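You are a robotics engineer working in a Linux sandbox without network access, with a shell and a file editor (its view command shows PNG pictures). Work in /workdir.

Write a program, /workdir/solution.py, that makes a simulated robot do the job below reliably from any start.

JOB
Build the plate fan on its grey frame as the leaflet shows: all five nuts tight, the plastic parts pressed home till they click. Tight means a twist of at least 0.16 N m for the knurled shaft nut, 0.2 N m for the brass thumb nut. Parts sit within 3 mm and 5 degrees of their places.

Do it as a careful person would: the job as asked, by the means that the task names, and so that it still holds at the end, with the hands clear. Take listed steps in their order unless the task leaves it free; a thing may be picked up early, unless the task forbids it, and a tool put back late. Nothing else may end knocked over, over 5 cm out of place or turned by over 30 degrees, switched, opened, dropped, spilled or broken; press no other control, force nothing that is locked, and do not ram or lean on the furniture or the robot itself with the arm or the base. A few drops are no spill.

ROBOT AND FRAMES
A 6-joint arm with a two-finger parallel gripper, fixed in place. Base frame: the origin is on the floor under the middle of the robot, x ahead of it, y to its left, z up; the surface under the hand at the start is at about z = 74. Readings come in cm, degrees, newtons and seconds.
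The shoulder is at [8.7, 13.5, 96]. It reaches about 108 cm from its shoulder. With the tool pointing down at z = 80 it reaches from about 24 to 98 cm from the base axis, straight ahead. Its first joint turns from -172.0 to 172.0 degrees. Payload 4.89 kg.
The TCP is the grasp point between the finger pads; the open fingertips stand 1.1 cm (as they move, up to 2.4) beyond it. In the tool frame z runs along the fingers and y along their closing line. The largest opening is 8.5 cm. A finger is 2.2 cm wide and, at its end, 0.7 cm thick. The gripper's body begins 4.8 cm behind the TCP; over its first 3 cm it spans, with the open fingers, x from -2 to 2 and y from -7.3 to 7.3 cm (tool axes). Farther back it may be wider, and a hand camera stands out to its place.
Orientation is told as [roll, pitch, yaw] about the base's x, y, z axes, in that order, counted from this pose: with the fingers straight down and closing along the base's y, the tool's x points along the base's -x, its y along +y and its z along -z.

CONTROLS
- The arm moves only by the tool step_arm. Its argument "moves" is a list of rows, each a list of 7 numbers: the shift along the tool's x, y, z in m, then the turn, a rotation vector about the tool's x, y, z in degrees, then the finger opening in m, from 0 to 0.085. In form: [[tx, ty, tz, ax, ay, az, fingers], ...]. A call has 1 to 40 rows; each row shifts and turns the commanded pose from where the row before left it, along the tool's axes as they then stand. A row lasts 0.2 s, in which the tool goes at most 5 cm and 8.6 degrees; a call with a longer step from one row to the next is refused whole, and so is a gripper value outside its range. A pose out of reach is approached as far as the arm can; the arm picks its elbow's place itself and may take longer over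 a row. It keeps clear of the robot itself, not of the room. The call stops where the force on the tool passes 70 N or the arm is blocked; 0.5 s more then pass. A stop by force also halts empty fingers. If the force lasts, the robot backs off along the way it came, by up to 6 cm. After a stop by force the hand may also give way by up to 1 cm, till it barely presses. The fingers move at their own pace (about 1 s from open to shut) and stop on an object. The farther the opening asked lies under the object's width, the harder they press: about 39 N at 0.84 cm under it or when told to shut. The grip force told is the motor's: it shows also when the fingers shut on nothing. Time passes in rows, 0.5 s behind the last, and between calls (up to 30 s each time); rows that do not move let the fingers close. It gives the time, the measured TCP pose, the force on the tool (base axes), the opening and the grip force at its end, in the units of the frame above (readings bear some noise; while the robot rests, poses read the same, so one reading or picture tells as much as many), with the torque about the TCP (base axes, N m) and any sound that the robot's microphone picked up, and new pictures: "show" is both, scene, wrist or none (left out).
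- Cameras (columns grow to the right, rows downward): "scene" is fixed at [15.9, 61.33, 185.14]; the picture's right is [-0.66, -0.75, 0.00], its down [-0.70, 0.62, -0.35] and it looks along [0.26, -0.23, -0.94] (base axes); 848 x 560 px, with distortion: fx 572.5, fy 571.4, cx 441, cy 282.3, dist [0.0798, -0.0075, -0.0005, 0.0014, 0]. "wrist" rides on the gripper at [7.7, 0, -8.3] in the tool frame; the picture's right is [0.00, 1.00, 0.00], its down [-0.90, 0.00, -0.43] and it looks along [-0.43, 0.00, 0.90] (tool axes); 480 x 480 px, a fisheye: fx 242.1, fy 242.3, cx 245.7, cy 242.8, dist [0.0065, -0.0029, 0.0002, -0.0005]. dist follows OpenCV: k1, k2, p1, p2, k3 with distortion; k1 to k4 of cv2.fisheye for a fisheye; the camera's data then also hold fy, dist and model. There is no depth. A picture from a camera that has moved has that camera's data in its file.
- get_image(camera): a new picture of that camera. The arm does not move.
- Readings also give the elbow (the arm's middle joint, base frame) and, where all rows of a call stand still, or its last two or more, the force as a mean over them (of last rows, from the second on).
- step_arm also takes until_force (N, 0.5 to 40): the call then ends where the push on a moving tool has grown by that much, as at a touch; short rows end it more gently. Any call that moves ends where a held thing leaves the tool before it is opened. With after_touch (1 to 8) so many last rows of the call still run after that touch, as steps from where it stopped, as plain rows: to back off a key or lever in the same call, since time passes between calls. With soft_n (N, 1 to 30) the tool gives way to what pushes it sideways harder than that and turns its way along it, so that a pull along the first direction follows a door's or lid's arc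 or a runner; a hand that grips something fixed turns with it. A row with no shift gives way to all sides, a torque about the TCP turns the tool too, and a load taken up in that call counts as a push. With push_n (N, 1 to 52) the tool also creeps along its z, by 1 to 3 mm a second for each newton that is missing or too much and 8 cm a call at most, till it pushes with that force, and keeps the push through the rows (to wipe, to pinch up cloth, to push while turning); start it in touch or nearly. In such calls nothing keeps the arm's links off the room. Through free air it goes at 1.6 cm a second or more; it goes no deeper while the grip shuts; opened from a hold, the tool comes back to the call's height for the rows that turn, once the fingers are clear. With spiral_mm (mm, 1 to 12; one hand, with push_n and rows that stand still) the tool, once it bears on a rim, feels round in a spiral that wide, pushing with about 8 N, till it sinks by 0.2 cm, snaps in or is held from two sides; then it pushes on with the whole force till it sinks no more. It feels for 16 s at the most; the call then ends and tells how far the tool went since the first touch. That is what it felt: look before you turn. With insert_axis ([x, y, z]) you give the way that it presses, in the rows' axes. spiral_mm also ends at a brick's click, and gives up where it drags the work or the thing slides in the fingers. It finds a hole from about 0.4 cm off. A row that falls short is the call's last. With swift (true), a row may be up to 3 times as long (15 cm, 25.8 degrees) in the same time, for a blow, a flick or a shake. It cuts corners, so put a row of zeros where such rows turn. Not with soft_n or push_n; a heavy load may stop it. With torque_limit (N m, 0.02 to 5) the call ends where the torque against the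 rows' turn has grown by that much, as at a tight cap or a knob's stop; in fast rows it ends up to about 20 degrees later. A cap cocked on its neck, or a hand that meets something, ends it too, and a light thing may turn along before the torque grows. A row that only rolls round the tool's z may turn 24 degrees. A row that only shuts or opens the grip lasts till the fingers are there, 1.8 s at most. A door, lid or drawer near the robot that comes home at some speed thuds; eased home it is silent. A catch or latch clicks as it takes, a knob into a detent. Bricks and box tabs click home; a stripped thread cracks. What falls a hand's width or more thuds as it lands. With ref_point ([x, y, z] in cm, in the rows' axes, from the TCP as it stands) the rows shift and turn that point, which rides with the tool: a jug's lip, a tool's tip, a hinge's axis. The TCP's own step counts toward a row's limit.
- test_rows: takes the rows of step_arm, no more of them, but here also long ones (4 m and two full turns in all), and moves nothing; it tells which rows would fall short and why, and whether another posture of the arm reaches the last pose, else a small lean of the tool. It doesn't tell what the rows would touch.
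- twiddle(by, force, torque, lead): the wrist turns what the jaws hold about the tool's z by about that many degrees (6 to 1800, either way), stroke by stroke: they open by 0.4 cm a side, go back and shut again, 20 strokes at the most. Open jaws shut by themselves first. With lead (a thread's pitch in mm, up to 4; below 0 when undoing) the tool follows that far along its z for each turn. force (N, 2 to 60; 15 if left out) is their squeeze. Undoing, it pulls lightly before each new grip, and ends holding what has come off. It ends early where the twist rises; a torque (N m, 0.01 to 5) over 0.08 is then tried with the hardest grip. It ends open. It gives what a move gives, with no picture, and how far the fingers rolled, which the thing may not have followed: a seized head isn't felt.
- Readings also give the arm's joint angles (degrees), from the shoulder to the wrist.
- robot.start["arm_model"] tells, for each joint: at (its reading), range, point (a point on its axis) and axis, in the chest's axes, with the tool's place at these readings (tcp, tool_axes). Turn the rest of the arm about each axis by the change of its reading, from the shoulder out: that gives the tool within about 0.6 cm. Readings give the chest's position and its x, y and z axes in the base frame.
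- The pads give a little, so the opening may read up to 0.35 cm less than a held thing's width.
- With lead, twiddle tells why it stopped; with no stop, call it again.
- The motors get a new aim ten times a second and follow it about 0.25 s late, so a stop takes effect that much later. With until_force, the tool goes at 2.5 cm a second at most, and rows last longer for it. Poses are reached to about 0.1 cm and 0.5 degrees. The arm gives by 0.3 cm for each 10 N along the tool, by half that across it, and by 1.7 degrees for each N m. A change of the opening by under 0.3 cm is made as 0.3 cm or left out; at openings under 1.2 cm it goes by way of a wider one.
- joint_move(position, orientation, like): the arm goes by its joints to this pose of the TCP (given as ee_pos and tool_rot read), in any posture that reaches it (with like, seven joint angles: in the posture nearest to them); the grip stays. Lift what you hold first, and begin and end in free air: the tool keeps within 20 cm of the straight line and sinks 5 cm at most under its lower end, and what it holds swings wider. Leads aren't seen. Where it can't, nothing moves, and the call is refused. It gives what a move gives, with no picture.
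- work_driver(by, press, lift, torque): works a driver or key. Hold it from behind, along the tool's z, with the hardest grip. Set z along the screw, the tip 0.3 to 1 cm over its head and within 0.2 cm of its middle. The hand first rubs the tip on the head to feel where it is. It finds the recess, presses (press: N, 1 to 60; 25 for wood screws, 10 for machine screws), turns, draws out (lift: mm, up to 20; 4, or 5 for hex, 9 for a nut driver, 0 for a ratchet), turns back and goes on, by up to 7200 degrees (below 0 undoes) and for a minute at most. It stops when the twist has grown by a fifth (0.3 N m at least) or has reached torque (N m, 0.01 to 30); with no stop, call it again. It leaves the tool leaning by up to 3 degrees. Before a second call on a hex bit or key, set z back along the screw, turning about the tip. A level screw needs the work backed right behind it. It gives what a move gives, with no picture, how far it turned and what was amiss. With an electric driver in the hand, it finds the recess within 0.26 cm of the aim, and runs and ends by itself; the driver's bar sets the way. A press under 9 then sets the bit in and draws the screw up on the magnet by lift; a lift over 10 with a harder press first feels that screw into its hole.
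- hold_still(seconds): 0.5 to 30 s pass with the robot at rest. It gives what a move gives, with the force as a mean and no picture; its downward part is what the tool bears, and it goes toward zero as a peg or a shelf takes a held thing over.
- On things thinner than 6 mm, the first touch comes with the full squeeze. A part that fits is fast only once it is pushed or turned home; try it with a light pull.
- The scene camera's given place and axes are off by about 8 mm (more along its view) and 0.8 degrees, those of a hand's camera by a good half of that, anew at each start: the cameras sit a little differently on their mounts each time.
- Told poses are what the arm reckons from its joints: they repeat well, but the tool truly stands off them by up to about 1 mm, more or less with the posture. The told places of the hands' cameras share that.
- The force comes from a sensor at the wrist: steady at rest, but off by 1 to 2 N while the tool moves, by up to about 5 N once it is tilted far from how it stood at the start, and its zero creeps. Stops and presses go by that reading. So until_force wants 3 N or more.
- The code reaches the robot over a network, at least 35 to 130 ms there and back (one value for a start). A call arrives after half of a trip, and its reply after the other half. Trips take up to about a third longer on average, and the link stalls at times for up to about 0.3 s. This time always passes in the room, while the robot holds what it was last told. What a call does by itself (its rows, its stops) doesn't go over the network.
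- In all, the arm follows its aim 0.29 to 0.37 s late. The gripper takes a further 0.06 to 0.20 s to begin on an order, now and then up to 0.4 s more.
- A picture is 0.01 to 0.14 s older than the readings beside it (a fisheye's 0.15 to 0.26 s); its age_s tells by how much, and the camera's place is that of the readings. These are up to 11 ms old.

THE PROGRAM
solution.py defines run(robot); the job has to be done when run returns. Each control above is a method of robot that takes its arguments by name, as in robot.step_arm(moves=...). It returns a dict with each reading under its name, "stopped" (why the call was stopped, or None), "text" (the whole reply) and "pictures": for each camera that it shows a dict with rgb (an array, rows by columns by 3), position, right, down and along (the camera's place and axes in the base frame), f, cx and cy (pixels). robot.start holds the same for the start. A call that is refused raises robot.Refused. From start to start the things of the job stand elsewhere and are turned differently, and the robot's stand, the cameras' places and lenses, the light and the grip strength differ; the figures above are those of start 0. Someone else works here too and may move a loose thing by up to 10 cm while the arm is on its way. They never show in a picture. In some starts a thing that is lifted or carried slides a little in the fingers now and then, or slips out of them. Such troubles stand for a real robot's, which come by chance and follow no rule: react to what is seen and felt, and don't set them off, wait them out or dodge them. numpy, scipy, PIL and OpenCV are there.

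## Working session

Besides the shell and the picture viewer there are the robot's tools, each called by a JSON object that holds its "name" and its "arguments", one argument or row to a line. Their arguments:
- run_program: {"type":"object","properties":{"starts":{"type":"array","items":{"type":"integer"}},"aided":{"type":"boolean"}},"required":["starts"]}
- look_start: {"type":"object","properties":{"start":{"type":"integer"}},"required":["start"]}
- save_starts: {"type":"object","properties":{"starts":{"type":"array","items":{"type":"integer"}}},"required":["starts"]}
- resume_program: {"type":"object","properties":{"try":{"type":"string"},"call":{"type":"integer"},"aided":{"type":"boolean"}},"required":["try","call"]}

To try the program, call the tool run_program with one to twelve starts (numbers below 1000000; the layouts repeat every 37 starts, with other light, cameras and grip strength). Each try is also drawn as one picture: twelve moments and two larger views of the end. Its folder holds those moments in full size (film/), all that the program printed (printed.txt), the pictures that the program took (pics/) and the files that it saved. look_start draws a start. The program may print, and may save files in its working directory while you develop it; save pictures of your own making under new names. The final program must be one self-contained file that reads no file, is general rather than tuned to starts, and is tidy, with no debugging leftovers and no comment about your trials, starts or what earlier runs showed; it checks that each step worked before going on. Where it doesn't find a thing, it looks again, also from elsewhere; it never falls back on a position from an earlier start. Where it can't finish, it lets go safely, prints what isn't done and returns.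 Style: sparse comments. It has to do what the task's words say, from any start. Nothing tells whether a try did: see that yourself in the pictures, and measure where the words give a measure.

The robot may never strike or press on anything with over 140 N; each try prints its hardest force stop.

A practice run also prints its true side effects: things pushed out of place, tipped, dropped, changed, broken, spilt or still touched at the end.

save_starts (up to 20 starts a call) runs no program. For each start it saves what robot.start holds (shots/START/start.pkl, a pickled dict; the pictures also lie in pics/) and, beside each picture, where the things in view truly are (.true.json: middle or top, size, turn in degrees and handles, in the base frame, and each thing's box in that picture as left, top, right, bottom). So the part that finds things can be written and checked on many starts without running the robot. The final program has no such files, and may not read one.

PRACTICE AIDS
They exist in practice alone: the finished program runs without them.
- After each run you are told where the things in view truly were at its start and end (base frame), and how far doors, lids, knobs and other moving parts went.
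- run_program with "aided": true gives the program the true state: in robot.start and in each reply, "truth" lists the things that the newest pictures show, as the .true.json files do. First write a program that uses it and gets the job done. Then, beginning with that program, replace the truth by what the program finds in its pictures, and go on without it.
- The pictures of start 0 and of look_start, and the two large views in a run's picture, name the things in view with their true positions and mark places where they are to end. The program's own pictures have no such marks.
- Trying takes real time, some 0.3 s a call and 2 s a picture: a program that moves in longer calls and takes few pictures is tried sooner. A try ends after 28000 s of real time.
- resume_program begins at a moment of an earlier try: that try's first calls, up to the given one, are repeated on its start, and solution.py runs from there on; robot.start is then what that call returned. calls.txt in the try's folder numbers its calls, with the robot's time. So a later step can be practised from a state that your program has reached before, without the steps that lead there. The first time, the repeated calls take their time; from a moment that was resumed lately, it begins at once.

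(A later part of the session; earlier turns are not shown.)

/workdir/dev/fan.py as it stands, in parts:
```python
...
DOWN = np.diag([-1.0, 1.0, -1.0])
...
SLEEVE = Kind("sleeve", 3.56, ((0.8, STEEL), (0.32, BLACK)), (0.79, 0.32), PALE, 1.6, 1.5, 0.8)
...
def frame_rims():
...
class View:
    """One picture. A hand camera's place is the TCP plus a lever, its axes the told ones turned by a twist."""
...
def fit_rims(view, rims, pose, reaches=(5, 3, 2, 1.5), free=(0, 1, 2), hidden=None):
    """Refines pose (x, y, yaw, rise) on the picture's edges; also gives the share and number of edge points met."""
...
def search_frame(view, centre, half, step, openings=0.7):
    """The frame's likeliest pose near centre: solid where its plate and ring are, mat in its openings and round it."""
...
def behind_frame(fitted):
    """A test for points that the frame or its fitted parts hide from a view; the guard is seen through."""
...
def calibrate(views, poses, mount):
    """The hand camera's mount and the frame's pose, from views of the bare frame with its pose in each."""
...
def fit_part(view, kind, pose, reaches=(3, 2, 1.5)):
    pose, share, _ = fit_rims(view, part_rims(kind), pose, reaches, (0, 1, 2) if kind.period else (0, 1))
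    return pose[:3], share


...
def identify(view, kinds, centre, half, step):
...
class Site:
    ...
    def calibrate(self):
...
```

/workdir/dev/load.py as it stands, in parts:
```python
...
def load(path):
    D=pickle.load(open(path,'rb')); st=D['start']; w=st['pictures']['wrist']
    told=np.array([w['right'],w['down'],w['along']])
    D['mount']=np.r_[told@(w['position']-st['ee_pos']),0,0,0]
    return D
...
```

{"name": "run_program", "arguments": {
  "starts": [24,25,26,27,28,29,30,31,32,33,34,35]
}}

```text
start 24: the program ran to its end; ended at 2734 s after 960 calls; force stops 0; side effects: none; picture: runs/035_start24/film.png
truly, at the start (base frame, cm): plate fan frame middle [57.4, 33.6, 79.5], turned -1.0 degrees; small stator middle [36.5, 11.3, 75.2], turned -164.0 degrees; sealed bearing middle [71.2, 47.7, 74.5], turned -99.0 degrees; sealed bearing middle [42.4, 51.1, 74.5], turned -86.0 degrees; brass spacer middle [64.2, 48.9, 74.6], turned -100.0 degrees; small rotor middle [39.0, 2.1, 76.9], turned -130.0 degrees; guard sleeve middle [43.2, 78.0, 75.8], turned -179.0 degrees; guard sleeve middle [46.5, 61.9, 75.8], turned -106.0 degrees; guard sleeve middle [37.0, 46.2, 75.8], turned -84.0 degrees; guard sleeve middle [49.8, 74.2, 75.8], turned -131.0 degrees; small wire guard middle [62.7, 65.9, 76.5], turned 3.0 degrees; knurled shaft nut middle [48.7, 17.5, 74.8], turned -113.0 degrees; blue impeller middle [64.2, 12.7, 75.6], turned -82.0 degrees; white nose cap middle [65.8, -8.1, 75.0], turned 51.0 degrees; terminal block middle [50.7, 9.8, 75.1], turned -111.0 degrees; small capacitor middle [49.3, 69.0, 75.3], turned -138.0 degrees
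truly, at the end (base frame, cm): plate fan frame middle [57.7, 33.6, 79.5], turned -1.0 degrees; small rotor middle [54.6, 33.7, 77.8], turned -62.0 degrees; guard sleeve middle [62.8, 41.4, 81.4], turned 100.0 degrees; guard sleeve middle [62.4, 25.4, 81.4], turned -158.0 degrees; guard sleeve middle [46.4, 25.9, 81.4], turned 84.0 degrees; guard sleeve middle [46.8, 41.8, 81.4], turned -123.0 degrees; small wire guard middle [54.6, 33.6, 82.5], turned -1.0 degrees; blue impeller middle [54.7, 33.5, 79.1], turned -84.0 degrees; white nose cap middle [54.6, 33.7, 81.7], turned 70.0 degrees; terminal cover middle [67.6, 33.3, 76.4], turned -1.0 degrees; brass thumb nut middle [46.8, 41.8, 84.3], turned -157.0 degrees; brass thumb nut middle [62.4, 25.4, 84.3], turned 28.0 degrees; brass thumb nut middle [62.8, 41.4, 84.3], turned -154.0 degrees; brass thumb nut middle [46.4, 25.8, 84.3], turned 88.0 degrees; plate fan leaflet middle [88.4, 45.6, 87.3], turned -101.0 degrees
The fan is built.

start 25: the program ran to its end; ended at 2864 s after 1036 calls; force stops 0; side effects: none; picture: runs/035_start25/film.png
truly, at the start (base frame, cm): plate fan frame middle [51.6, 34.0, 79.5], turned -92.0 degrees; small stator middle [47.7, -2.9, 75.2], turned 106.0 degrees; sealed bearing middle [34.7, 35.4, 74.5], turned -156.0 degrees; sealed bearing middle [67.0, 38.1, 74.5], turned 167.0 degrees; brass spacer middle [31.6, 19.8, 74.6], turned 29.0 degrees; small rotor middle [56.1, -9.3, 76.9], turned 9.0 degrees; guard sleeve middle [55.8, 53.4, 75.8], turned -170.0 degrees; guard sleeve middle [40.8, 52.0, 75.8], turned -157.0 degrees; guard sleeve middle [34.7, 80.5, 75.8], turned 109.0 degrees; guard sleeve middle [36.0, 51.0, 75.8], turned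 -116.0 degrees; small wire guard middle [55.6, 69.3, 76.5], turned -16.0 degrees; knurled shaft nut middle [31.6, 26.8, 74.8], turned 11.0 degrees; blue impeller middle [57.4, 10.1, 75.6], turned -94.0 degrees; white nose cap middle [42.0, 5.7, 75.0], turned -55.0 degrees; terminal block middle [36.9, 28.8, 75.1], turned -21.0 degrees; small capacitor middle [42.7, 84.0, 75.3], turned 102.0 degrees
truly, at the end (base frame, cm): plate fan frame middle [51.5, 34.1, 79.5], turned -92.0 degrees; small rotor middle [51.6, 37.3, 77.8], turned 37.0 degrees; guard sleeve middle [59.8, 44.9, 81.4], turned 147.0 degrees; guard sleeve middle [43.9, 45.5, 81.4], turned 141.0 degrees; guard sleeve middle [43.4, 29.6, 81.4], turned 8.0 degrees; guard sleeve middle [59.3, 29.0, 81.4], turned -158.0 degrees; small wire guard middle [51.6, 37.2, 82.5], turned -2.0 degrees; blue impeller middle [51.6, 37.1, 79.1], turned -96.0 degrees; white nose cap middle [51.6, 37.3, 81.7], turned 98.0 degrees; terminal cover middle [51.1, 24.3, 76.4], turned 88.0 degrees; brass thumb nut middle [43.3, 29.5, 84.3], turned -89.0 degrees; brass thumb nut middle [59.3, 29.0, 84.3], turned 53.0 degrees; brass thumb nut middle [43.9, 45.5, 84.3], turned -58.0 degrees; brass thumb nut middle [59.9, 44.9, 84.3], turned 125.0 degrees; plate fan leaflet middle [86.7, 36.6, 87.3], turned -74.0 degrees
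The fan is built.

start 26: the program ran to its end; ended at 3476 s after 1283 calls; force stops 0; side effects: none; picture: runs/035_start26/film.png
truly, at the start (base frame, cm): plate fan frame middle [50.3, 47.6, 79.5], turned -88.0 degrees; small stator middle [35.4, 27.5, 75.2], turned 5.0 degrees; sealed bearing middle [45.3, 91.7, 74.5], turned 166.0 degrees; sealed bearing middle [40.7, 71.2, 74.5], turned 42.0 degrees; brass spacer middle [33.9, 66.7, 74.6], turned 37.0 degrees; small rotor middle [38.9, 18.0, 76.9], turned -150.0 degrees; guard sleeve middle [29.1, 62.0, 75.8], turned 169.0 degrees; guard sleeve middle [40.8, 66.3, 75.8], turned -31.0 degrees; guard sleeve middle [28.6, 78.7, 75.8], turned -90.0 degrees; guard sleeve middle [42.1, 84.1, 75.8], turned 163.0 degrees; small wire guard middle [56.7, 73.0, 76.5], turned -89.0 degrees; knurled shaft nut middle [35.7, 49.7, 74.8], turned -142.0 degrees; blue impeller middle [60.4, 22.3, 75.6], turned -74.0 degrees; white nose cap middle [43.6, 7.1, 75.0], turned -174.0 degrees; terminal block middle [35.1, 41.5, 75.1], turned -93.0 degrees; small capacitor middle [39.0, 79.1, 75.3], turned 93.0 degrees
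truly, at the end (base frame, cm): plate fan frame middle [50.3, 47.6, 79.5], turned -87.0 degrees; small rotor middle [50.1, 50.7, 77.8], turned 48.0 degrees; guard sleeve middle [42.5, 42.3, 81.4], turned -7.0 degrees; guard sleeve middle [41.8, 58.3, 81.4], turned -89.0 degrees; guard sleeve middle [58.5, 43.0, 81.4], turned 93.0 degrees; guard sleeve middle [57.8, 59.0, 81.4], turned -142.0 degrees; small wire guard middle [50.2, 50.7, 82.5], turned 3.0 degrees; blue impeller middle [50.2, 50.6, 79.1], turned -81.0 degrees; white nose cap middle [50.1, 50.7, 81.7], turned -132.0 degrees; terminal cover middle [50.7, 37.7, 76.4], turned -87.0 degrees; brass thumb nut middle [57.8, 59.0, 84.3], turned -34.0 degrees; brass thumb nut middle [41.8, 58.3, 84.3], turned -32.0 degrees; brass thumb nut middle [58.5, 43.0, 84.3], turned -174.0 degrees; brass thumb nut middle [42.5, 42.3, 84.3], turned -8.0 degrees; plate fan leaflet middle [78.3, 62.8, 87.3], turned -89.0 degrees
The fan is built.

start 27: the program ran to its end; ended at 3140 s after 1141 calls; force stops 0; side effects: none; picture: runs/035_start27/film.png
truly, at the start (base frame, cm): plate fan frame middle [51.3, 43.3, 79.5], turned -83.0 degrees; small stator middle [42.1, 10.5, 75.2], turned -92.0 degrees; sealed bearing middle [31.7, 21.1, 74.5], turned -143.0 degrees; sealed bearing middle [30.9, 39.2, 74.5], turned -49.0 degrees; brass spacer middle [37.5, 18.9, 74.6], turned -160.0 degrees; small rotor middle [47.3, -0.6, 76.9], turned 2.0 degrees; guard sleeve middle [40.6, 66.1, 75.8], turned 124.0 degrees; guard sleeve middle [31.2, 44.3, 75.8], turned -132.0 degrees; guard sleeve middle [46.1, 82.0, 75.8], turned 83.0 degrees; guard sleeve middle [26.9, 63.8, 75.8], turned -109.0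 degrees; small wire guard middle [61.5, 72.6, 76.5], turned 34.0 degrees; knurled shaft nut middle [34.1, 12.5, 74.8], turned -22.0 degrees; blue impeller middle [64.9, 14.1, 75.6], turned -105.0 degrees; white nose cap middle [37.9, -1.9, 75.0], turned -37.0 degrees; terminal block middle [33.6, 33.0, 75.1], turned -3.0 degrees; small capacitor middle [32.6, 59.2, 75.3], turned -142.0 degrees
truly, at the end (base frame, cm): plate fan frame middle [51.1, 43.4, 79.5], turned -83.0 degrees; small rotor middle [50.8, 46.5, 77.8], turned 29.0 degrees; guard sleeve middle [59.7, 39.6, 81.4], turned 81.0 degrees; guard sleeve middle [41.8, 53.4, 81.4], turned 45.0 degrees; guard sleeve middle [43.8, 37.5, 81.4], turned 131.0 degrees; guard sleeve middle [57.6, 55.5, 81.4], turned -162.0 degrees; small wire guard middle [50.7, 46.5, 82.5], turned 97.0 degrees; blue impeller middle [50.8, 46.4, 79.1], turned -98.0 degrees; white nose cap middle [50.8, 46.5, 81.7], turned 30.0 degrees; terminal cover middle [52.4, 33.6, 76.4], turned 97.0 degrees; brass thumb nut middle [43.8, 37.5, 84.3], turned -92.0 degrees; brass thumb nut middle [59.7, 39.5, 84.3], turned 91.0 degrees; brass thumb nut middle [57.7, 55.4, 84.3], turned -62.0 degrees; brass thumb nut middle [41.8, 53.4, 84.3], turned 30.0 degrees; plate fan leaflet middle [85.5, 45.1, 87.3], turned -90.0 degrees
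The fan is built.

start 28: the program ran to its end; ended at 2884 s after 1068 calls; force stops 0; side effects: none; picture: runs/035_start28/film.png
truly, at the start (base frame, cm): plate fan frame middle [51.0, 43.9, 79.5], turned -90.0 degrees; small stator middle [35.3, 16.7, 75.2], turned -132.0 degrees; sealed bearing middle [30.6, 25.1, 74.5], turned 52.0 degrees; sealed bearing middle [32.6, 37.8, 74.5], turned -106.0 degrees; brass spacer middle [37.0, 44.2, 74.6], turned 41.0 degrees; small rotor middle [36.8, 7.7, 76.9], turned 18.0 degrees; guard sleeve middle [37.2, 72.4, 75.8], turned 167.0 degrees; guard sleeve middle [29.9, 86.9, 75.8], turned -160.0 degrees; guard sleeve middle [34.2, 76.1, 75.8], turned 102.0 degrees; guard sleeve middle [27.9, 69.0, 75.8], turned 38.0 degrees; small wire guard middle [59.8, 74.8, 76.5], turned -175.0 degrees; knurled shaft nut middle [36.2, 24.9, 74.8], turned 97.0 degrees; blue impeller middle [53.6, 16.3, 75.6], turned -85.0 degrees; white nose cap middle [62.5, 2.7, 75.0], turned 179.0 degrees; terminal block middle [42.4, 26.7, 75.1], turned 145.0 degrees; small capacitor middle [67.5, 50.0, 75.3], turned 6.0 degrees
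truly, at the end (base frame, cm): plate fan frame middle [50.9, 44.0, 79.5], turned -90.0 degrees; small rotor middle [51.0, 47.0, 77.8], turned -162.0 degrees; guard sleeve middle [43.0, 55.1, 81.4], turned 117.0 degrees; guard sleeve middle [43.0, 39.1, 81.4], turned -143.0 degrees; guard sleeve middle [58.9, 39.1, 81.4], turned -58.0 degrees; guard sleeve middle [59.0, 55.1, 81.4], turned -131.0 degrees; small wire guard middle [51.0, 47.1, 82.5], turned -90.0 degrees; blue impeller middle [51.0, 46.9, 79.1], turned -85.0 degrees; white nose cap middle [51.0, 47.1, 81.8], turned -171.0 degrees; terminal cover middle [51.0, 34.1, 76.4], turned -90.0 degrees; brass thumb nut middle [59.0, 39.1, 84.3], turned -63.0 degrees; brass thumb nut middle [43.0, 39.0, 84.3], turned -102.0 degrees; brass thumb nut middle [58.9, 55.1, 84.3], turned 175.0 degrees; brass thumb nut middle [42.9, 55.0, 84.3], turned 42.0 degrees; plate fan leaflet middle [83.8, 41.4, 87.3], turned -94.0 degrees
The fan is built.

start 29: the program ran to its end; ended at 2391 s after 1099 calls; force stops 0; side effects: none; picture: runs/035_start29/film.png
truly, at the start (base frame, cm): plate fan frame middle [54.2, 45.0, 79.5], turned -83.0 degrees; small stator middle [43.5, 1.4, 75.2], turned -53.0 degrees; sealed bearing middle [37.7, 51.0, 74.5], turned -97.0 degrees; sealed bearing middle [34.4, 77.6, 74.5], turned 116.0 degrees; brass spacer middle [43.3, 66.5, 74.6], turned -22.0 degrees; small rotor middle [54.3, -2.2, 76.9], turned -35.0 degrees; guard sleeve middle [43.2, 20.7, 75.8], turned 28.0 degrees; guard sleeve middle [51.7, 88.3, 75.8], turned -103.0 degrees; guard sleeve middle [55.8, 82.6, 75.8], turned 154.0 degrees; guard sleeve middle [69.4, 82.8, 75.8], turned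 -124.0 degrees; small wire guard middle [58.5, 70.0, 76.5], turned -90.0 degrees; knurled shaft nut middle [35.7, 18.8, 74.8], turned 170.0 degrees; blue impeller middle [57.7, 21.8, 75.6], turned -90.0 degrees; white nose cap middle [37.9, 9.9, 75.0], turned 94.0 degrees; terminal block middle [44.9, 16.0, 75.1], turned -80.0 degrees; small capacitor middle [32.8, 67.0, 75.3], turned -3.0 degrees
truly, at the end (base frame, cm): plate fan frame middle [54.0, 44.8, 79.5], turned -83.0 degrees; small rotor middle [53.6, 47.9, 77.8], turned -8.0 degrees; guard sleeve middle [51.7, 88.3, 75.8], turned -103.0 degrees; guard sleeve middle [55.8, 82.6, 75.8], turned 154.0 degrees; guard sleeve middle [69.4, 82.8, 75.8], turned -124.0 degrees; small wire guard middle [58.5, 70.0, 76.5], turned -90.0 degrees; blue impeller middle [53.6, 47.7, 79.1], turned -90.0 degrees; white nose cap middle [53.6, 47.9, 81.7], turned -149.0 degrees; terminal cover middle [55.2, 35.0, 76.4], turned -83.0 degrees; brass thumb nut middle [41.9, 80.5, 74.8], turned 71.0 degrees; brass thumb nut middle [37.8, 69.7, 74.8], turned 84.0 degrees; brass thumb nut middle [37.5, 57.4, 74.8], turned -42.0 degrees; brass thumb nut middle [43.4, 74.2, 74.8], turned 139.0 degrees; plate fan leaflet middle [84.4, 51.0, 87.3], turned -78.0 degrees
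Stopped: the sleeve could not be picked up. Not fitted: sleeve, sleeve, sleeve, sleeve, guard, thumb nut, thumb nut, thumb nut, thumb nut.

start 30: the program ran to its end; ended at 2298 s after 834 calls; force stops 0; side effects: pf capacitor on the floor; picture: runs/035_start30/film.png
truly, at the start (base frame, cm): plate fan frame middle [51.0, 38.9, 79.5], turned -90.0 degrees; small stator middle [58.0, -13.9, 75.2], turned 178.0 degrees; sealed bearing middle [34.6, 45.3, 74.5], turned -148.0 degrees; sealed bearing middle [30.7, 31.9, 74.5], turned 22.0 degrees; brass spacer middle [28.9, 17.9, 74.6], turned 154.0 degrees; small rotor middle [32.8, 6.3, 76.9], turned 100.0 degrees; guard sleeve middle [52.6, 55.0, 75.8], turned 106.0 degrees; guard sleeve middle [29.7, 72.7, 75.8], turned -101.0 degrees; guard sleeve middle [50.3, 84.0, 75.8], turned -130.0 degrees; guard sleeve middle [38.8, 74.5, 75.8], turned 55.0 degrees; small wire guard middle [56.9, 71.7, 76.5], turned 93.0 degrees; knurled shaft nut middle [40.0, 6.9, 74.8], turned -19.0 degrees; blue impeller middle [58.0, 14.6, 75.6], turned -80.0 degrees; white nose cap middle [42.1, 19.6, 75.0], turned 106.0 degrees; terminal block middle [32.2, 26.7, 75.1], turned -85.0 degrees; small capacitor middle [33.3, 38.5, 75.3], turned 8.0 degrees
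truly, at the end (base frame, cm): plate fan frame middle [50.7, 38.8, 79.5], turned -92.0 degrees; small rotor middle [50.8, 41.9, 77.8], turned -81.0 degrees; guard sleeve middle [52.6, 55.0, 75.8], turned 106.0 degrees; guard sleeve middle [29.7, 72.7, 75.8], turned -101.0 degrees; guard sleeve middle [50.3, 84.0, 75.8], turned -130.0 degrees; guard sleeve middle [38.8, 74.5, 75.8], turned 55.0 degrees; small wire guard middle [42.9, 10.0, 76.5], turned 45.0 degrees; blue impeller middle [50.9, 41.8, 79.1], turned -81.0 degrees; white nose cap middle [50.8, 41.9, 81.7], turned 98.0 degrees; terminal block middle [48.6, 29.0, 76.0], turned -92.0 degrees; terminal cover middle [61.9, 1.1, 75.9], turned 94.0 degrees; brass thumb nut middle [37.2, 87.1, 74.8], turned 11.0 degrees; brass thumb nut middle [43.8, 75.8, 74.8], turned 115.0 degrees; brass thumb nut middle [39.3, 68.5, 74.8], turned -67.0 degrees; brass thumb nut middle [40.2, 58.3, 74.8], turned 157.0 degrees; plate fan leaflet middle [83.2, 43.2, 87.3], turned -78.0 degrees
Stopped: no capacitor was found. Not fitted: capacitor, cover, sleeve, sleeve, sleeve, sleeve, guard, thumb nut, thumb nut, thumb nut, thumb nut.

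start 31: the program ran to its end; ended at 3806 s after 1425 calls; force stops 0; side effects: none; picture: runs/035_start31/film.png
truly, at the start (base frame, cm): plate fan frame middle [56.5, -51.0, 79.5], turned -135.0 degrees; small stator middle [34.6, -62.5, 75.2], turned 48.0 degrees; sealed bearing middle [71.1, -13.6, 74.5], turned 134.0 degrees; sealed bearing middle [36.2, -50.4, 74.5], turned 116.0 degrees; brass spacer middle [25.0, -56.4, 74.6], turned 19.0 degrees; small rotor middle [25.3, -68.0, 76.9], turned -94.0 degrees; guard sleeve middle [61.4, -16.3, 75.8], turned 123.0 degrees; guard sleeve middle [49.5, -28.9, 75.8], turned 89.0 degrees; guard sleeve middle [87.4, -25.5, 75.8], turned -37.0 degrees; guard sleeve middle [68.7, -25.3, 75.8], turned 40.0 degrees; small wire guard middle [78.7, -36.6, 76.5], turned -149.0 degrees; knurled shaft nut middle [40.8, -41.5, 74.8], turned -171.0 degrees; blue impeller middle [44.0, -70.9, 75.6], turned -136.0 degrees; white nose cap middle [36.0, -98.7, 75.0], turned -168.0 degrees; terminal block middle [57.9, -28.1, 75.1], turned -37.0 degrees; small capacitor middle [54.6, -31.8, 75.3], turned 136.0 degrees
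truly, at the end (base frame, cm): plate fan frame middle [56.5, -50.8, 79.5], turned -135.0 degrees; small rotor middle [58.7, -48.7, 77.8], turned -49.0 degrees; guard sleeve middle [47.4, -48.7, 81.4], turned -52.0 degrees; guard sleeve middle [69.9, -48.6, 81.4], turned -32.0 degrees; guard sleeve middle [58.6, -37.4, 81.4], turned -52.0 degrees; guard sleeve middle [58.7, -60.0, 81.4], turned 26.0 degrees; small wire guard middle [58.6, -48.7, 82.5], turned -135.0 degrees; blue impeller middle [58.6, -48.8, 79.1], turned -111.0 degrees; white nose cap middle [58.7, -48.7, 81.7], turned 33.0 degrees; terminal cover middle [49.5, -57.8, 76.4], turned -135.0 degrees; brass thumb nut middle [70.0, -48.6, 84.3], turned -65.0 degrees; brass thumb nut middle [58.6, -37.3, 84.3], turned -108.0 degrees; brass thumb nut middle [58.7, -60.0, 84.3], turned -108.0 degrees; brass thumb nut middle [47.3, -48.7, 84.3], turned -19.0 degrees; plate fan leaflet middle [84.9, -69.4, 87.3], turned -144.0 degrees
The fan is built.

start 32: the program ran to its end; ended at 3249 s after 1162 calls; force stops 0; side effects: none; picture: runs/035_start32/film.png
truly, at the start (base frame, cm): plate fan frame middle [56.0, 43.9, 79.5], turned -90.0 degrees; small stator middle [35.3, 19.7, 75.2], turned 155.0 degrees; sealed bearing middle [34.6, 61.4, 74.5], turned 16.0 degrees; sealed bearing middle [73.2, 49.1, 74.5], turned 154.0 degrees; brass spacer middle [51.4, 25.2, 74.6], turned -150.0 degrees; small rotor middle [45.0, 15.0, 76.9], turned -22.0 degrees; guard sleeve middle [37.0, 38.0, 75.8], turned 137.0 degrees; guard sleeve middle [37.4, 70.8, 75.8], turned 68.0 degrees; guard sleeve middle [41.6, 79.5, 75.8], turned 172.0 degrees; guard sleeve middle [43.7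, 95.3, 75.8], turned 63.0 degrees; small wire guard middle [65.4, 72.2, 76.5], turned 89.0 degrees; knurled shaft nut middle [39.6, 47.0, 74.8], turned -155.0 degrees; blue impeller middle [66.5, 15.9, 75.6], turned -67.0 degrees; white nose cap middle [45.5, -4.5, 75.0], turned -29.0 degrees; terminal block middle [41.9, 34.9, 75.1], turned -13.0 degrees; small capacitor middle [35.0, 27.9, 75.3], turned 8.0 degrees
truly, at the end (base frame, cm): plate fan frame middle [55.9, 43.9, 79.5], turned -90.0 degrees; small rotor middle [55.8, 47.0, 77.8], turned -22.0 degrees; guard sleeve middle [63.9, 55.0, 81.4], turned -22.0 degrees; guard sleeve middle [47.9, 39.0, 81.4], turned -101.0 degrees; guard sleeve middle [47.8, 54.9, 81.4], turned 112.0 degrees; guard sleeve middle [63.9, 39.0, 81.4], turned 122.0 degrees; small wire guard middle [55.9, 47.0, 82.5], turned -180.0 degrees; blue impeller middle [56.0, 47.0, 79.1], turned -19.0 degrees; white nose cap middle [55.8, 47.0, 81.7], turned 35.0 degrees; terminal cover middle [55.9, 34.0, 76.4], turned -90.0 degrees; brass thumb nut middle [63.8, 55.0, 84.3], turned 143.0 degrees; brass thumb nut middle [47.9, 39.0, 84.3], turned 25.0 degrees; brass thumb nut middle [63.9, 39.0, 84.3], turned 20.0 degrees; brass thumb nut middle [47.8, 55.0, 84.3], turned -3.0 degrees; plate fan leaflet middle [91.1, 45.6, 87.3], turned -99.0 degrees
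The fan is built.

start 33: the program ran to its end; ended at 2618 s after 952 calls; force stops 0; side effects: none; picture: runs/035_start33/film.png
truly, at the start (base frame, cm): plate fan frame middle [71.2, 7.4, 79.5], turned -94.0 degrees; small stator middle [73.3, -34.5, 75.2], turned -77.0 degrees; sealed bearing middle [86.7, 23.5, 74.5], turned -163.0 degrees; sealed bearing middle [60.0, 33.3, 74.5], turned 77.0 degrees; brass spacer middle [86.1, 7.9, 74.6], turned 73.0 degrees; small rotor middle [62.0, -19.2, 76.9], turned 122.0 degrees; guard sleeve middle [55.4, 26.5, 75.8], turned 167.0 degrees; guard sleeve middle [53.5, 47.6, 75.8], turned -7.0 degrees; guard sleeve middle [66.8, 48.6, 75.8], turned -2.0 degrees; guard sleeve middle [48.8, 34.7, 75.8], turned -51.0 degrees; small wire guard middle [79.7, 37.5, 76.5], turned -87.0 degrees; knurled shaft nut middle [57.2, -5.6, 74.8], turned -88.0 degrees; blue impeller middle [80.3, -17.7, 75.6], turned -78.0 degrees; white nose cap middle [92.8, -32.1, 75.0], turned -172.0 degrees; terminal block middle [63.7, -9.2, 75.1], turned -16.0 degrees; small capacitor middle [52.8, 7.7, 75.3], turned -19.0 degrees
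truly, at the end (base frame, cm): plate fan frame middle [71.0, 7.5, 79.5], turned -94.0 degrees; small rotor middle [71.2, 10.6, 77.8], turned 148.0 degrees; guard sleeve middle [63.8, 19.2, 81.4], turned 132.0 degrees; guard sleeve middle [79.7, 18.0, 81.4], turned -71.0 degrees; guard sleeve middle [62.6, 3.2, 81.4], turned -6.0 degrees; guard sleeve middle [78.5, 2.0, 81.4], turned 134.0 degrees; small wire guard middle [71.2, 10.6, 82.5], turned -94.0 degrees; blue impeller middle [71.3, 10.5, 79.1], turned -62.0 degrees; white nose cap middle [71.2, 10.6, 81.7], turned -35.0 degrees; terminal cover middle [70.3, -2.4, 76.4], turned 86.0 degrees; brass thumb nut middle [62.6, 3.2, 84.3], turned 22.0 degrees; brass thumb nut middle [78.6, 2.0, 84.3], turned -115.0 degrees; brass thumb nut middle [79.8, 18.0, 84.3], turned 155.0 degrees; brass thumb nut middle [63.8, 19.2, 84.3], turned -69.0 degrees; plate fan leaflet middle [106.1, 12.1, 87.3], turned -92.0 degrees
The fan is built.

start 34: the program ran to its end; ended at 3280 s after 1249 calls; force stops 0; side effects: none; picture: runs/035_start34/film.png
truly, at the start (base frame, cm): plate fan frame middle [53.0, 32.1, 79.5], turned -95.0 degrees; small stator middle [35.6, 10.9, 75.2], turned -168.0 degrees; sealed bearing middle [35.8, 44.7, 74.5], turned -70.0 degrees; sealed bearing middle [31.8, 53.2, 74.5], turned -55.0 degrees; brass spacer middle [44.6, 65.2, 74.6], turned 92.0 degrees; small rotor middle [40.0, -6.9, 76.9], turned 160.0 degrees; guard sleeve middle [45.8, 48.6, 75.8], turned -104.0 degrees; guard sleeve middle [48.0, 72.7, 75.8], turned -90.0 degrees; guard sleeve middle [40.2, 62.1, 75.8], turned 173.0 degrees; guard sleeve middle [37.5, 70.4, 75.8], turned 19.0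 degrees; small wire guard middle [62.4, 60.2, 76.5], turned -174.0 degrees; knurled shaft nut middle [37.4, 23.0, 74.8], turned 155.0 degrees; blue impeller middle [62.2, 5.5, 75.6], turned -81.0 degrees; white nose cap middle [57.0, -11.2, 75.0], turned -69.0 degrees; terminal block middle [72.1, 32.4, 75.1], turned 95.0 degrees; small capacitor middle [44.4, 54.8, 75.3], turned 127.0 degrees
truly, at the end (base frame, cm): plate fan frame middle [53.0, 32.1, 79.5], turned -95.0 degrees; small rotor middle [53.3, 35.2, 77.8], turned -35.0 degrees; guard sleeve middle [44.6, 27.9, 81.4], turned -39.0 degrees; guard sleeve middle [60.6, 26.5, 81.4], turned -146.0 degrees; guard sleeve middle [46.0, 43.8, 81.4], turned 98.0 degrees; guard sleeve middle [61.9, 42.5, 81.4], turned 78.0 degrees; small wire guard middle [53.3, 35.2, 82.5], turned 175.0 degrees; blue impeller middle [53.3, 35.0, 79.1], turned -77.0 degrees; white nose cap middle [53.2, 35.2, 81.8], turned -44.0 degrees; terminal cover middle [52.2, 22.2, 76.4], turned -95.0 degrees; brass thumb nut middle [60.6, 26.5, 84.3], turned -74.0 degrees; brass thumb nut middle [45.9, 43.8, 84.3], turned -20.0 degrees; brass thumb nut middle [61.9, 42.5, 84.3], turned 178.0 degrees; brass thumb nut middle [44.6, 27.9, 84.3], turned -72.0 degrees; plate fan leaflet middle [90.4, 41.0, 87.3], turned -101.0 degrees
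The fan is built.

start 35: the program ran to its end; ended at 2739 s after 980 calls; force stops 0; side effects: none; picture: runs/035_start35/film.png
truly, at the start (base frame, cm): plate fan frame middle [55.2, 50.4, 79.5], turned -93.0 degrees; small stator middle [43.1, 28.5, 75.2], turned -70.0 degrees; sealed bearing middle [40.3, 35.7, 74.5], turned -106.0 degrees; sealed bearing middle [30.6, 47.8, 74.5], turned -61.0 degrees; brass spacer middle [38.8, 85.9, 74.6], turned 146.0 degrees; small rotor middle [38.2, 17.2, 76.9], turned -130.0 degrees; guard sleeve middle [28.1, 62.1, 75.8], turned 1.0 degrees; guard sleeve middle [31.4, 65.7, 75.8], turned 63.0 degrees; guard sleeve middle [28.2, 88.9, 75.8], turned -36.0 degrees; guard sleeve middle [28.8, 72.2, 75.8], turned 125.0 degrees; small wire guard middle [53.9, 82.9, 76.5], turned -121.0 degrees; knurled shaft nut middle [40.5, 44.4, 74.8], turned 74.0 degrees; blue impeller middle [59.2, 21.4, 75.6], turned -95.0 degrees; white nose cap middle [44.7, -0.8, 75.0], turned -73.0 degrees; terminal block middle [34.0, 37.0, 75.1], turned 157.0 degrees; small capacitor middle [29.5, 31.0, 75.3], turned -75.0 degrees
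truly, at the end (base frame, cm): plate fan frame middle [55.1, 50.4, 79.5], turned -93.0 degrees; small rotor middle [55.2, 53.5, 77.8], turned -104.0 degrees; guard sleeve middle [62.8, 45.1, 81.4], turned 179.0 degrees; guard sleeve middle [47.7, 61.9, 81.4], turned 0.0 degrees; guard sleeve middle [63.6, 61.1, 81.4], turned 48.0 degrees; guard sleeve middle [46.9, 45.9, 81.4], turned -58.0 degrees; small wire guard middle [55.2, 53.5, 82.5], turned -3.0 degrees; blue impeller middle [55.2, 53.4, 79.1], turned -108.0 degrees; white nose cap middle [55.2, 53.5, 81.7], turned -56.0 degrees; terminal cover middle [54.6, 40.5, 76.4], turned 87.0 degrees; brass thumb nut middle [47.6, 61.9, 84.3], turned -113.0 degrees; brass thumb nut middle [62.8, 45.1, 84.3], turned -12.0 degrees; brass thumb nut middle [63.6, 61.1, 84.3], turned -98.0 degrees; brass thumb nut middle [46.8, 45.9, 84.3], turned -86.0 degrees; plate fan leaflet middle [85.5, 44.2, 87.3], turned -98.0 degrees
The fan is built.
```

```bash
cd /workdir/runs/035_start29; ls | head; ls pics | grep png | awk -F_ '{print $1}' | tail -220 | tr '\n' ' '; echo; sed -n '540,640p' calls.txt | awk '{printf "%s:%s ",$1,substr($4,1,4)}'; cat pics/$(ls pics | grep json | tail -1)
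```

```text
calls.txt
film
film.png
pics
printed.txt
solution.py
013 016 018 021 023 025 028 030 033 034 037 040 043 046 049 052 055 058 061 063 066 078 081 092 1003 1012 1017 1022 1031 1037 1042 1049 1054 1059 105 1065 1071 1076 107 1086 1091 1096 109 1102 1108 1113 1120 1125 112 1130 1138 1145 114 1150 1159 116 119 130 133 143 157 159 161 163 166 170 172 179 182 189 199 201 203 205 208 211 213 224 227 236 247 249 252 254 256 258 260 268 271 281 290 292 295 297 299 301 303 314 317 319 340 343 351 365 367 369 371 373 375 377 386 389 394 396 398 400 402 404 406 417 420 426 449 451 453 455 457 459 461 472 475 482 499 501 503 505 507 509 511 521 524 534 551 553 555 557 559 561 564 574 577 584 594 596 606 619 622 629 648 651 653 655 657 659 661 673 676 683 701 703 705 707 711 714 716 720 728 734 739 748 753 758 764 770 775 784 790 795 801 807 812 818 823 828 836 842 848 855 860 865 874 883 888 897 902 907 914 920 926 935 940 945 953 959 964 973 979 984 992 998 
540:step 541:get_ 542:step 543:get_ 544:test 545:step 546:step 547:step 548:step 549:step 550:step 551:step 552:step 553:get_ 554:step 555:step 556:test 557:step 558:step 559:step 560:step 561:step 562:step 563:step 564:step 565:step 566:get_ 567:step 568:step 569:get_ 570:step 571:step 572:step 573:step 574:step 575:get_ 576:step 577:step 578:step 579:step 580:step 581:step 582:step 583:step 584:step 585:step 586:step 587:step 588:step 589:step 590:step 591:step 592:step 593:step 594:get_ 595:step 596:step 597:get_ 598:step 599:get_ 600:step 601:get_ 602:step 603:get_ 604:step 605:get_ 606:step 607:get_ 608:test 609:step 610:step 611:step 612:step 613:step 614:step 615:step 616:step 617:step 618:get_ 619:step 620:step 621:get_ 622:step 623:step 624:step 625:step 626:step 627:step 628:get_ 629:step 630:step 631:step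 632:step 633:step 634:step 635:step 636:step 637:step 638:step 639:step 640:step {"position": [67.36, 80.05, 100.89], "right": [0.3406, -0.9402, 0.0007], "down": [-0.9401, -0.3406, 0.0106], "along": [-0.0097, -0.0043, -1.0], "f": 242.1, "cx": 245.7, "cy": 242.8, "fy": 242.3, "dist": [0.0065, -0.0029, 0.0002, -0.0005], "model": "fisheye", "age_s": 0.23}
```

View /workdir/runs/035_start29/film.png

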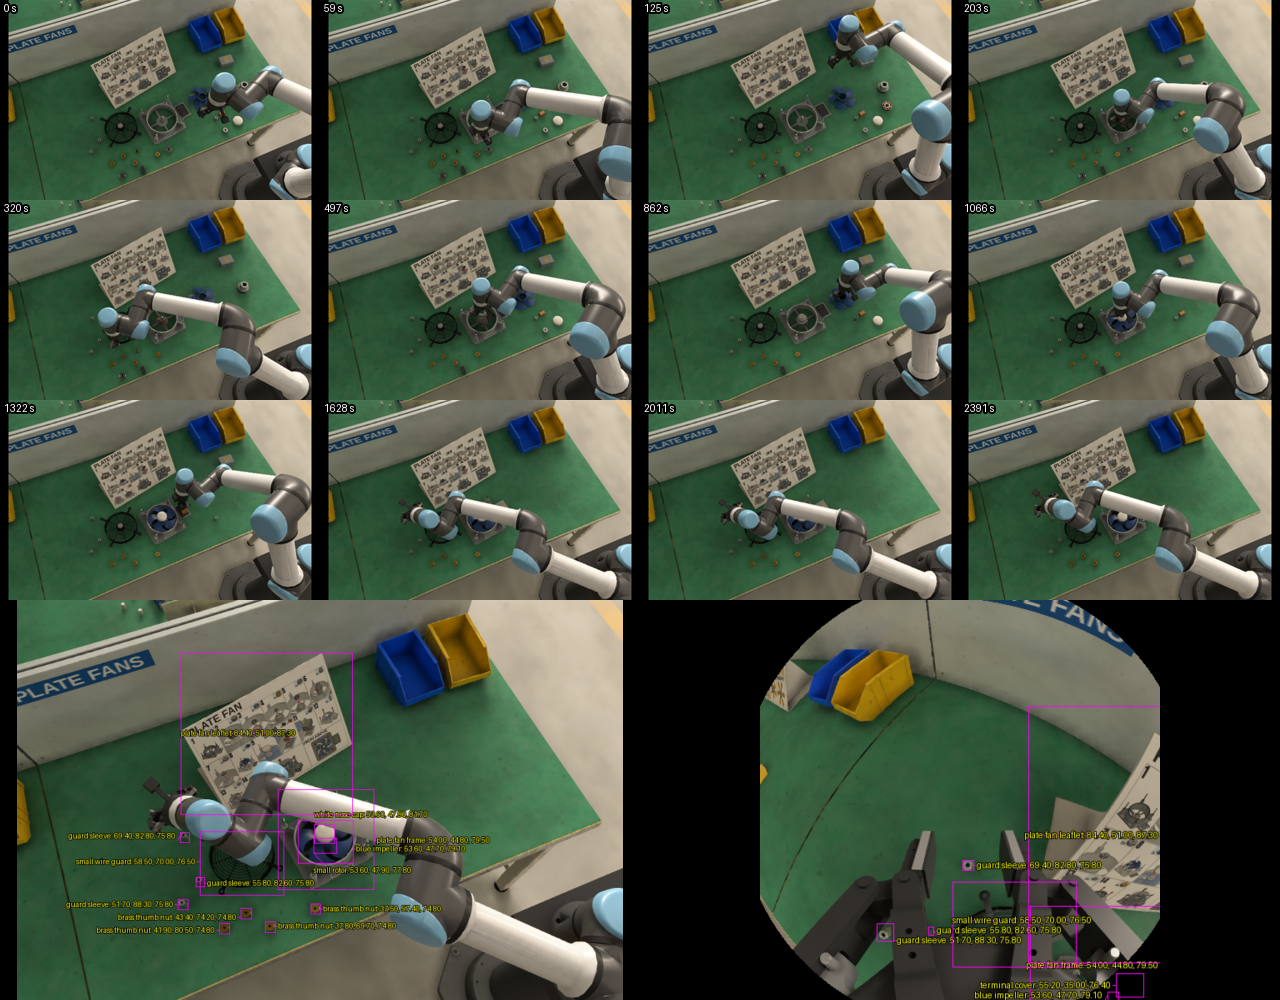

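```bash
cd /workdir/runs/035_start29; sed -n '660,760p' calls.txt | awk '{printf "%s:%s:%s ",$1,$2,substr($4,1,4)}'; echo; python3 - <<'E'
import json,cv2,numpy as np
ims=[]
for n in (711,714,716,720,728,734,739,748):
    j=json.load(open(f'pics/{n}_wrist.json')); print(n,j['position'],j['along']); im=cv2.imread(f'pics/{n}_wrist.png'); cv2.putText(im,str(n),(5,25),0,.8,(0,255,255),2); ims.append(cv2.resize(im,(380,380)))
cv2.imwrite('/workdir/a.png',np.vstack([np.hstack(ims[:4]),np.hstack(ims[4:])]))
E
```

```text
660:1479.8:get_ 661:1480.6:test 662:1480.9:test 663:1486.7:step 664:1486.7:get_ 665:1488.0:step 666:1495.2:step 667:1499.5:step 668:1501.0:step 669:1502.5:step 670:1504.0:step 671:1505.5:step 672:1505.6:get_ 673:1508.3:step 674:1510.6:step 675:1511.5:step 676:1520.4:step 677:1523.5:step 678:1523.5:get_ 679:1524.2:test 680:1524.4:test 681:1524.7:test 682:1530.5:step 683:1530.5:get_ 684:1531.5:step 685:1537.9:step 686:1542.2:step 687:1543.7:step 688:1545.2:step 689:1546.7:step 690:1548.2:step 691:1548.2:get_ 692:1551.0:step 693:1553.1:step 694:1554.2:step 695:1556.3:step 696:1556.3:get_ 697:1557.2:test 698:1557.6:test 699:1557.9:test 700:1563.8:step 701:1563.8:get_ 702:1564.8:step 703:1572.0:step 704:1576.2:step 705:1577.7:step 706:1579.2:step 707:1579.3:get_ 708:1582.0:step 709:1584.3:step 710:1585.2:step 711:1594.2:step 712:1597.3:step 713:1597.4:get_ 714:1597.9:test 715:1598.1:test 716:1598.3:test 717:1604.1:step 718:1604.2:get_ 719:1605.1:step 720:1611.5:step 721:1615.8:step 722:1617.3:step 723:1618.8:step 724:1620.2:step 725:1621.7:step 726:1623.2:step 727:1623.3:get_ 728:1626.0:step 729:1628.1:step 730:1629.2:step 731:1631.3:step 732:1631.4:get_ 733:1632.1:test 734:1632.4:test 735:1632.7:test 736:1638.4:step 737:1638.5:get_ 738:1639.4:step 739:1646.6:step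 740:1650.9:step 741:1652.4:step 742:1653.9:step 743:1653.9:get_ 744:1656.8:step 745:1659.1:step 746:1660.0:step 747:1668.8:step 748:1671.9:step 749:1672.0:get_ 750:1672.5:test 751:1672.7:test 752:1673.0:test 753:1678.7:step 754:1678.8:get_ 755:1679.7:step 756:1686.1:step 757:1690.3:step 758:1691.9:step 759:1693.5:step 760:1693.6:get_ 
711 [52.31, 59.12, 104.04] [0.423, 0.0482, -0.9049]
714 [41.78, 45.73, 104.0] [-0.0552, 0.4284, -0.9019]
716 [67.17, 79.97, 101.04] [-0.0065, 0.0014, -1.0]
720 [42.48, 63.22, 98.89] [0.2836, 0.3239, -0.9026]
728 [68.52, 81.49, 92.23] [0.1711, 0.291, -0.9413]
734 [67.25, 80.06, 100.86] [-0.0111, -0.0041, -0.9999]
739 [42.66, 63.09, 98.85] [0.2786, 0.3292, -0.9022]
748 [68.08, 81.98, 92.21] [0.2853, 0.1682, -0.9435]
```

View /workdir/a.png

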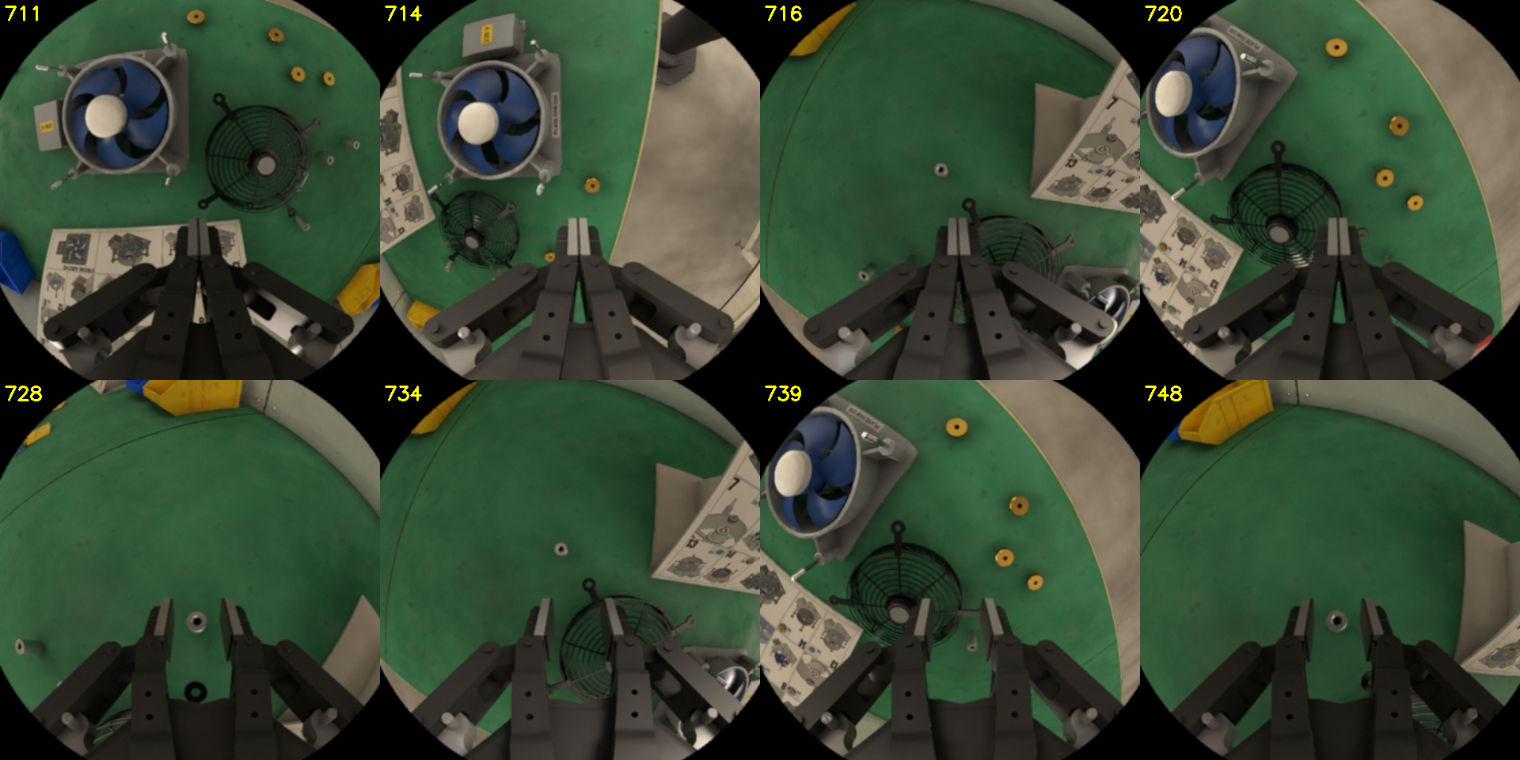

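```bash
cd /workdir/dev; cat > replay.py <<'E'
import json,glob,cv2,numpy as np,types
from fan import *
def load(d,n,cam='wrist'):
    f=f'/workdir/runs/{d}/pics/{n:03d}_{cam}'; j=json.load(open(f+'.json')); j['rgb']=cv2.imread(f+'.png')[...,::-1]; return j
def nums(d): return sorted(int(f.split('/')[-1].split('_')[0]) for f in glob.glob(f'/workdir/runs/{d}/pics/*_wrist.json'))
class Run:
    def __init__(s,d):
        s.d=d; j=load(d,0); s.n=nums(d)
        t=open(f'/workdir/runs/{d}/pics/000_wrist.json').read()
        s.A=np.array([[0,1,0],[-.9026,0,-.4305],[-.4305,0,.9026]]); s.cam=np.array([7.7,0,-8.3]); s.mount=np.r_[s.A@s.cam,0,0,0]
    def view(s,n,gap=8.5):
        j=load(s.d,n); told=np.array([j['right'],j['down'],j['along']]); rot=told.T@s.A; u,_,v=np.linalg.svd(rot); rot=u@v
        return View(j,types.SimpleNamespace(pos=np.array(j['position'])-rot@s.cam,rot=rot,gap=gap),s.mount)
    def cal(s,centre):
        views=[s.view(n) for n in s.n[1:8]]
        centre=search_frame(views[0],centre,14,.3)[1]
        poses=[fit_rims(v,frame_rims(),search_frame(v,centre,2.5,.25)[1],free=(0,1,2,3),hidden=behind_frame(()))[0] for v in views]
        s.mount,s.frame,met=calibrate(views,poses,s.mount); print('cal',s.mount.round(2),s.frame.round(2),met)
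E
cat > t31.py <<'E'
from replay import *
r=Run('035_start29'); r.cal((54,48))
N=[n for n in r.n if n>=716]
for a,b in zip(N[0:24:3],N[2:24:3]):
    v=r.view(a,3.2); f=[f for f in identify(v,[SLEEVE],(69.4,82.8),3,.1)]
    p,sh=fit_part(v,SLEEVE,f[0].pose); w=r.view(b,3.2); q,s2=fit_part(w,SLEEVE,p,(5,3,2,1.5))
    e=Rotation.from_matrix(w.tool@DOWN).as_euler('xyz',degrees=True)
    print(a,b,round(f[0].likeness,2),p.round(2),round(sh,2),'hover',q.round(2),round(s2,2),'tcp',w.tcp.round(2),e.round(1))
E
python3 t31.py
```

```text
cal [ -0.23  -3.48 -10.83   0.38   0.33   0.17] [ 53.67  48.11 276.96] 0.8797290985520785
716 728 0.94 [69.32 82.76  0.  ] 0.8 hover [69.3  82.79  0.  ] 0.85 tcp [68.78 81.88 80.92] [   0.2   45.2 -119.9]
734 748 0.95 [69.28 82.72  0.  ] 0.97 hover [69.33 82.75  0.  ] 0.95 tcp [68.4  82.21 80.9 ] [  -0.3   44.8 -150.3]
753 764 0.95 [69.3  82.77  0.  ] 0.89 hover [69.33 82.79  0.  ] 0.89 tcp [68.75 81.9  80.88] [   0.2   45.1 -119.7]
770 784 0.95 [69.27 82.75  0.  ] 0.86 hover [69.32 82.72  0.  ] 0.98 tcp [68.4  82.29 80.96] [  -0.4   44.9 -150.3]
790 801 0.95 [69.29 82.77  0.  ] 1.0 hover [69.29 82.78  0.  ] 0.85 tcp [68.77 81.91 80.89] [   0.2   44.7 -119.8]
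807 818 0.95 [69.3  82.77  0.  ] 0.83 hover [69.34 82.75  0.  ] 0.9 tcp [68.4  82.21 80.9 ] [ 1.000e-01  4.500e+01 -1.501e+02]
823 836 0.94 [69.29 82.81  0.  ] 0.97 hover [69.3  82.82  0.  ] 0.79 tcp [68.78 81.94 80.92] [ 1.000e-01  4.510e+01 -1.198e+02]
842 855 0.95 [69.29 82.77  0.  ] 0.8 hover [69.32 82.8   0.  ] 0.8 tcp [68.43 82.25 80.87] [ 1.00e-01  4.52e+01 -1.50e+02]
```

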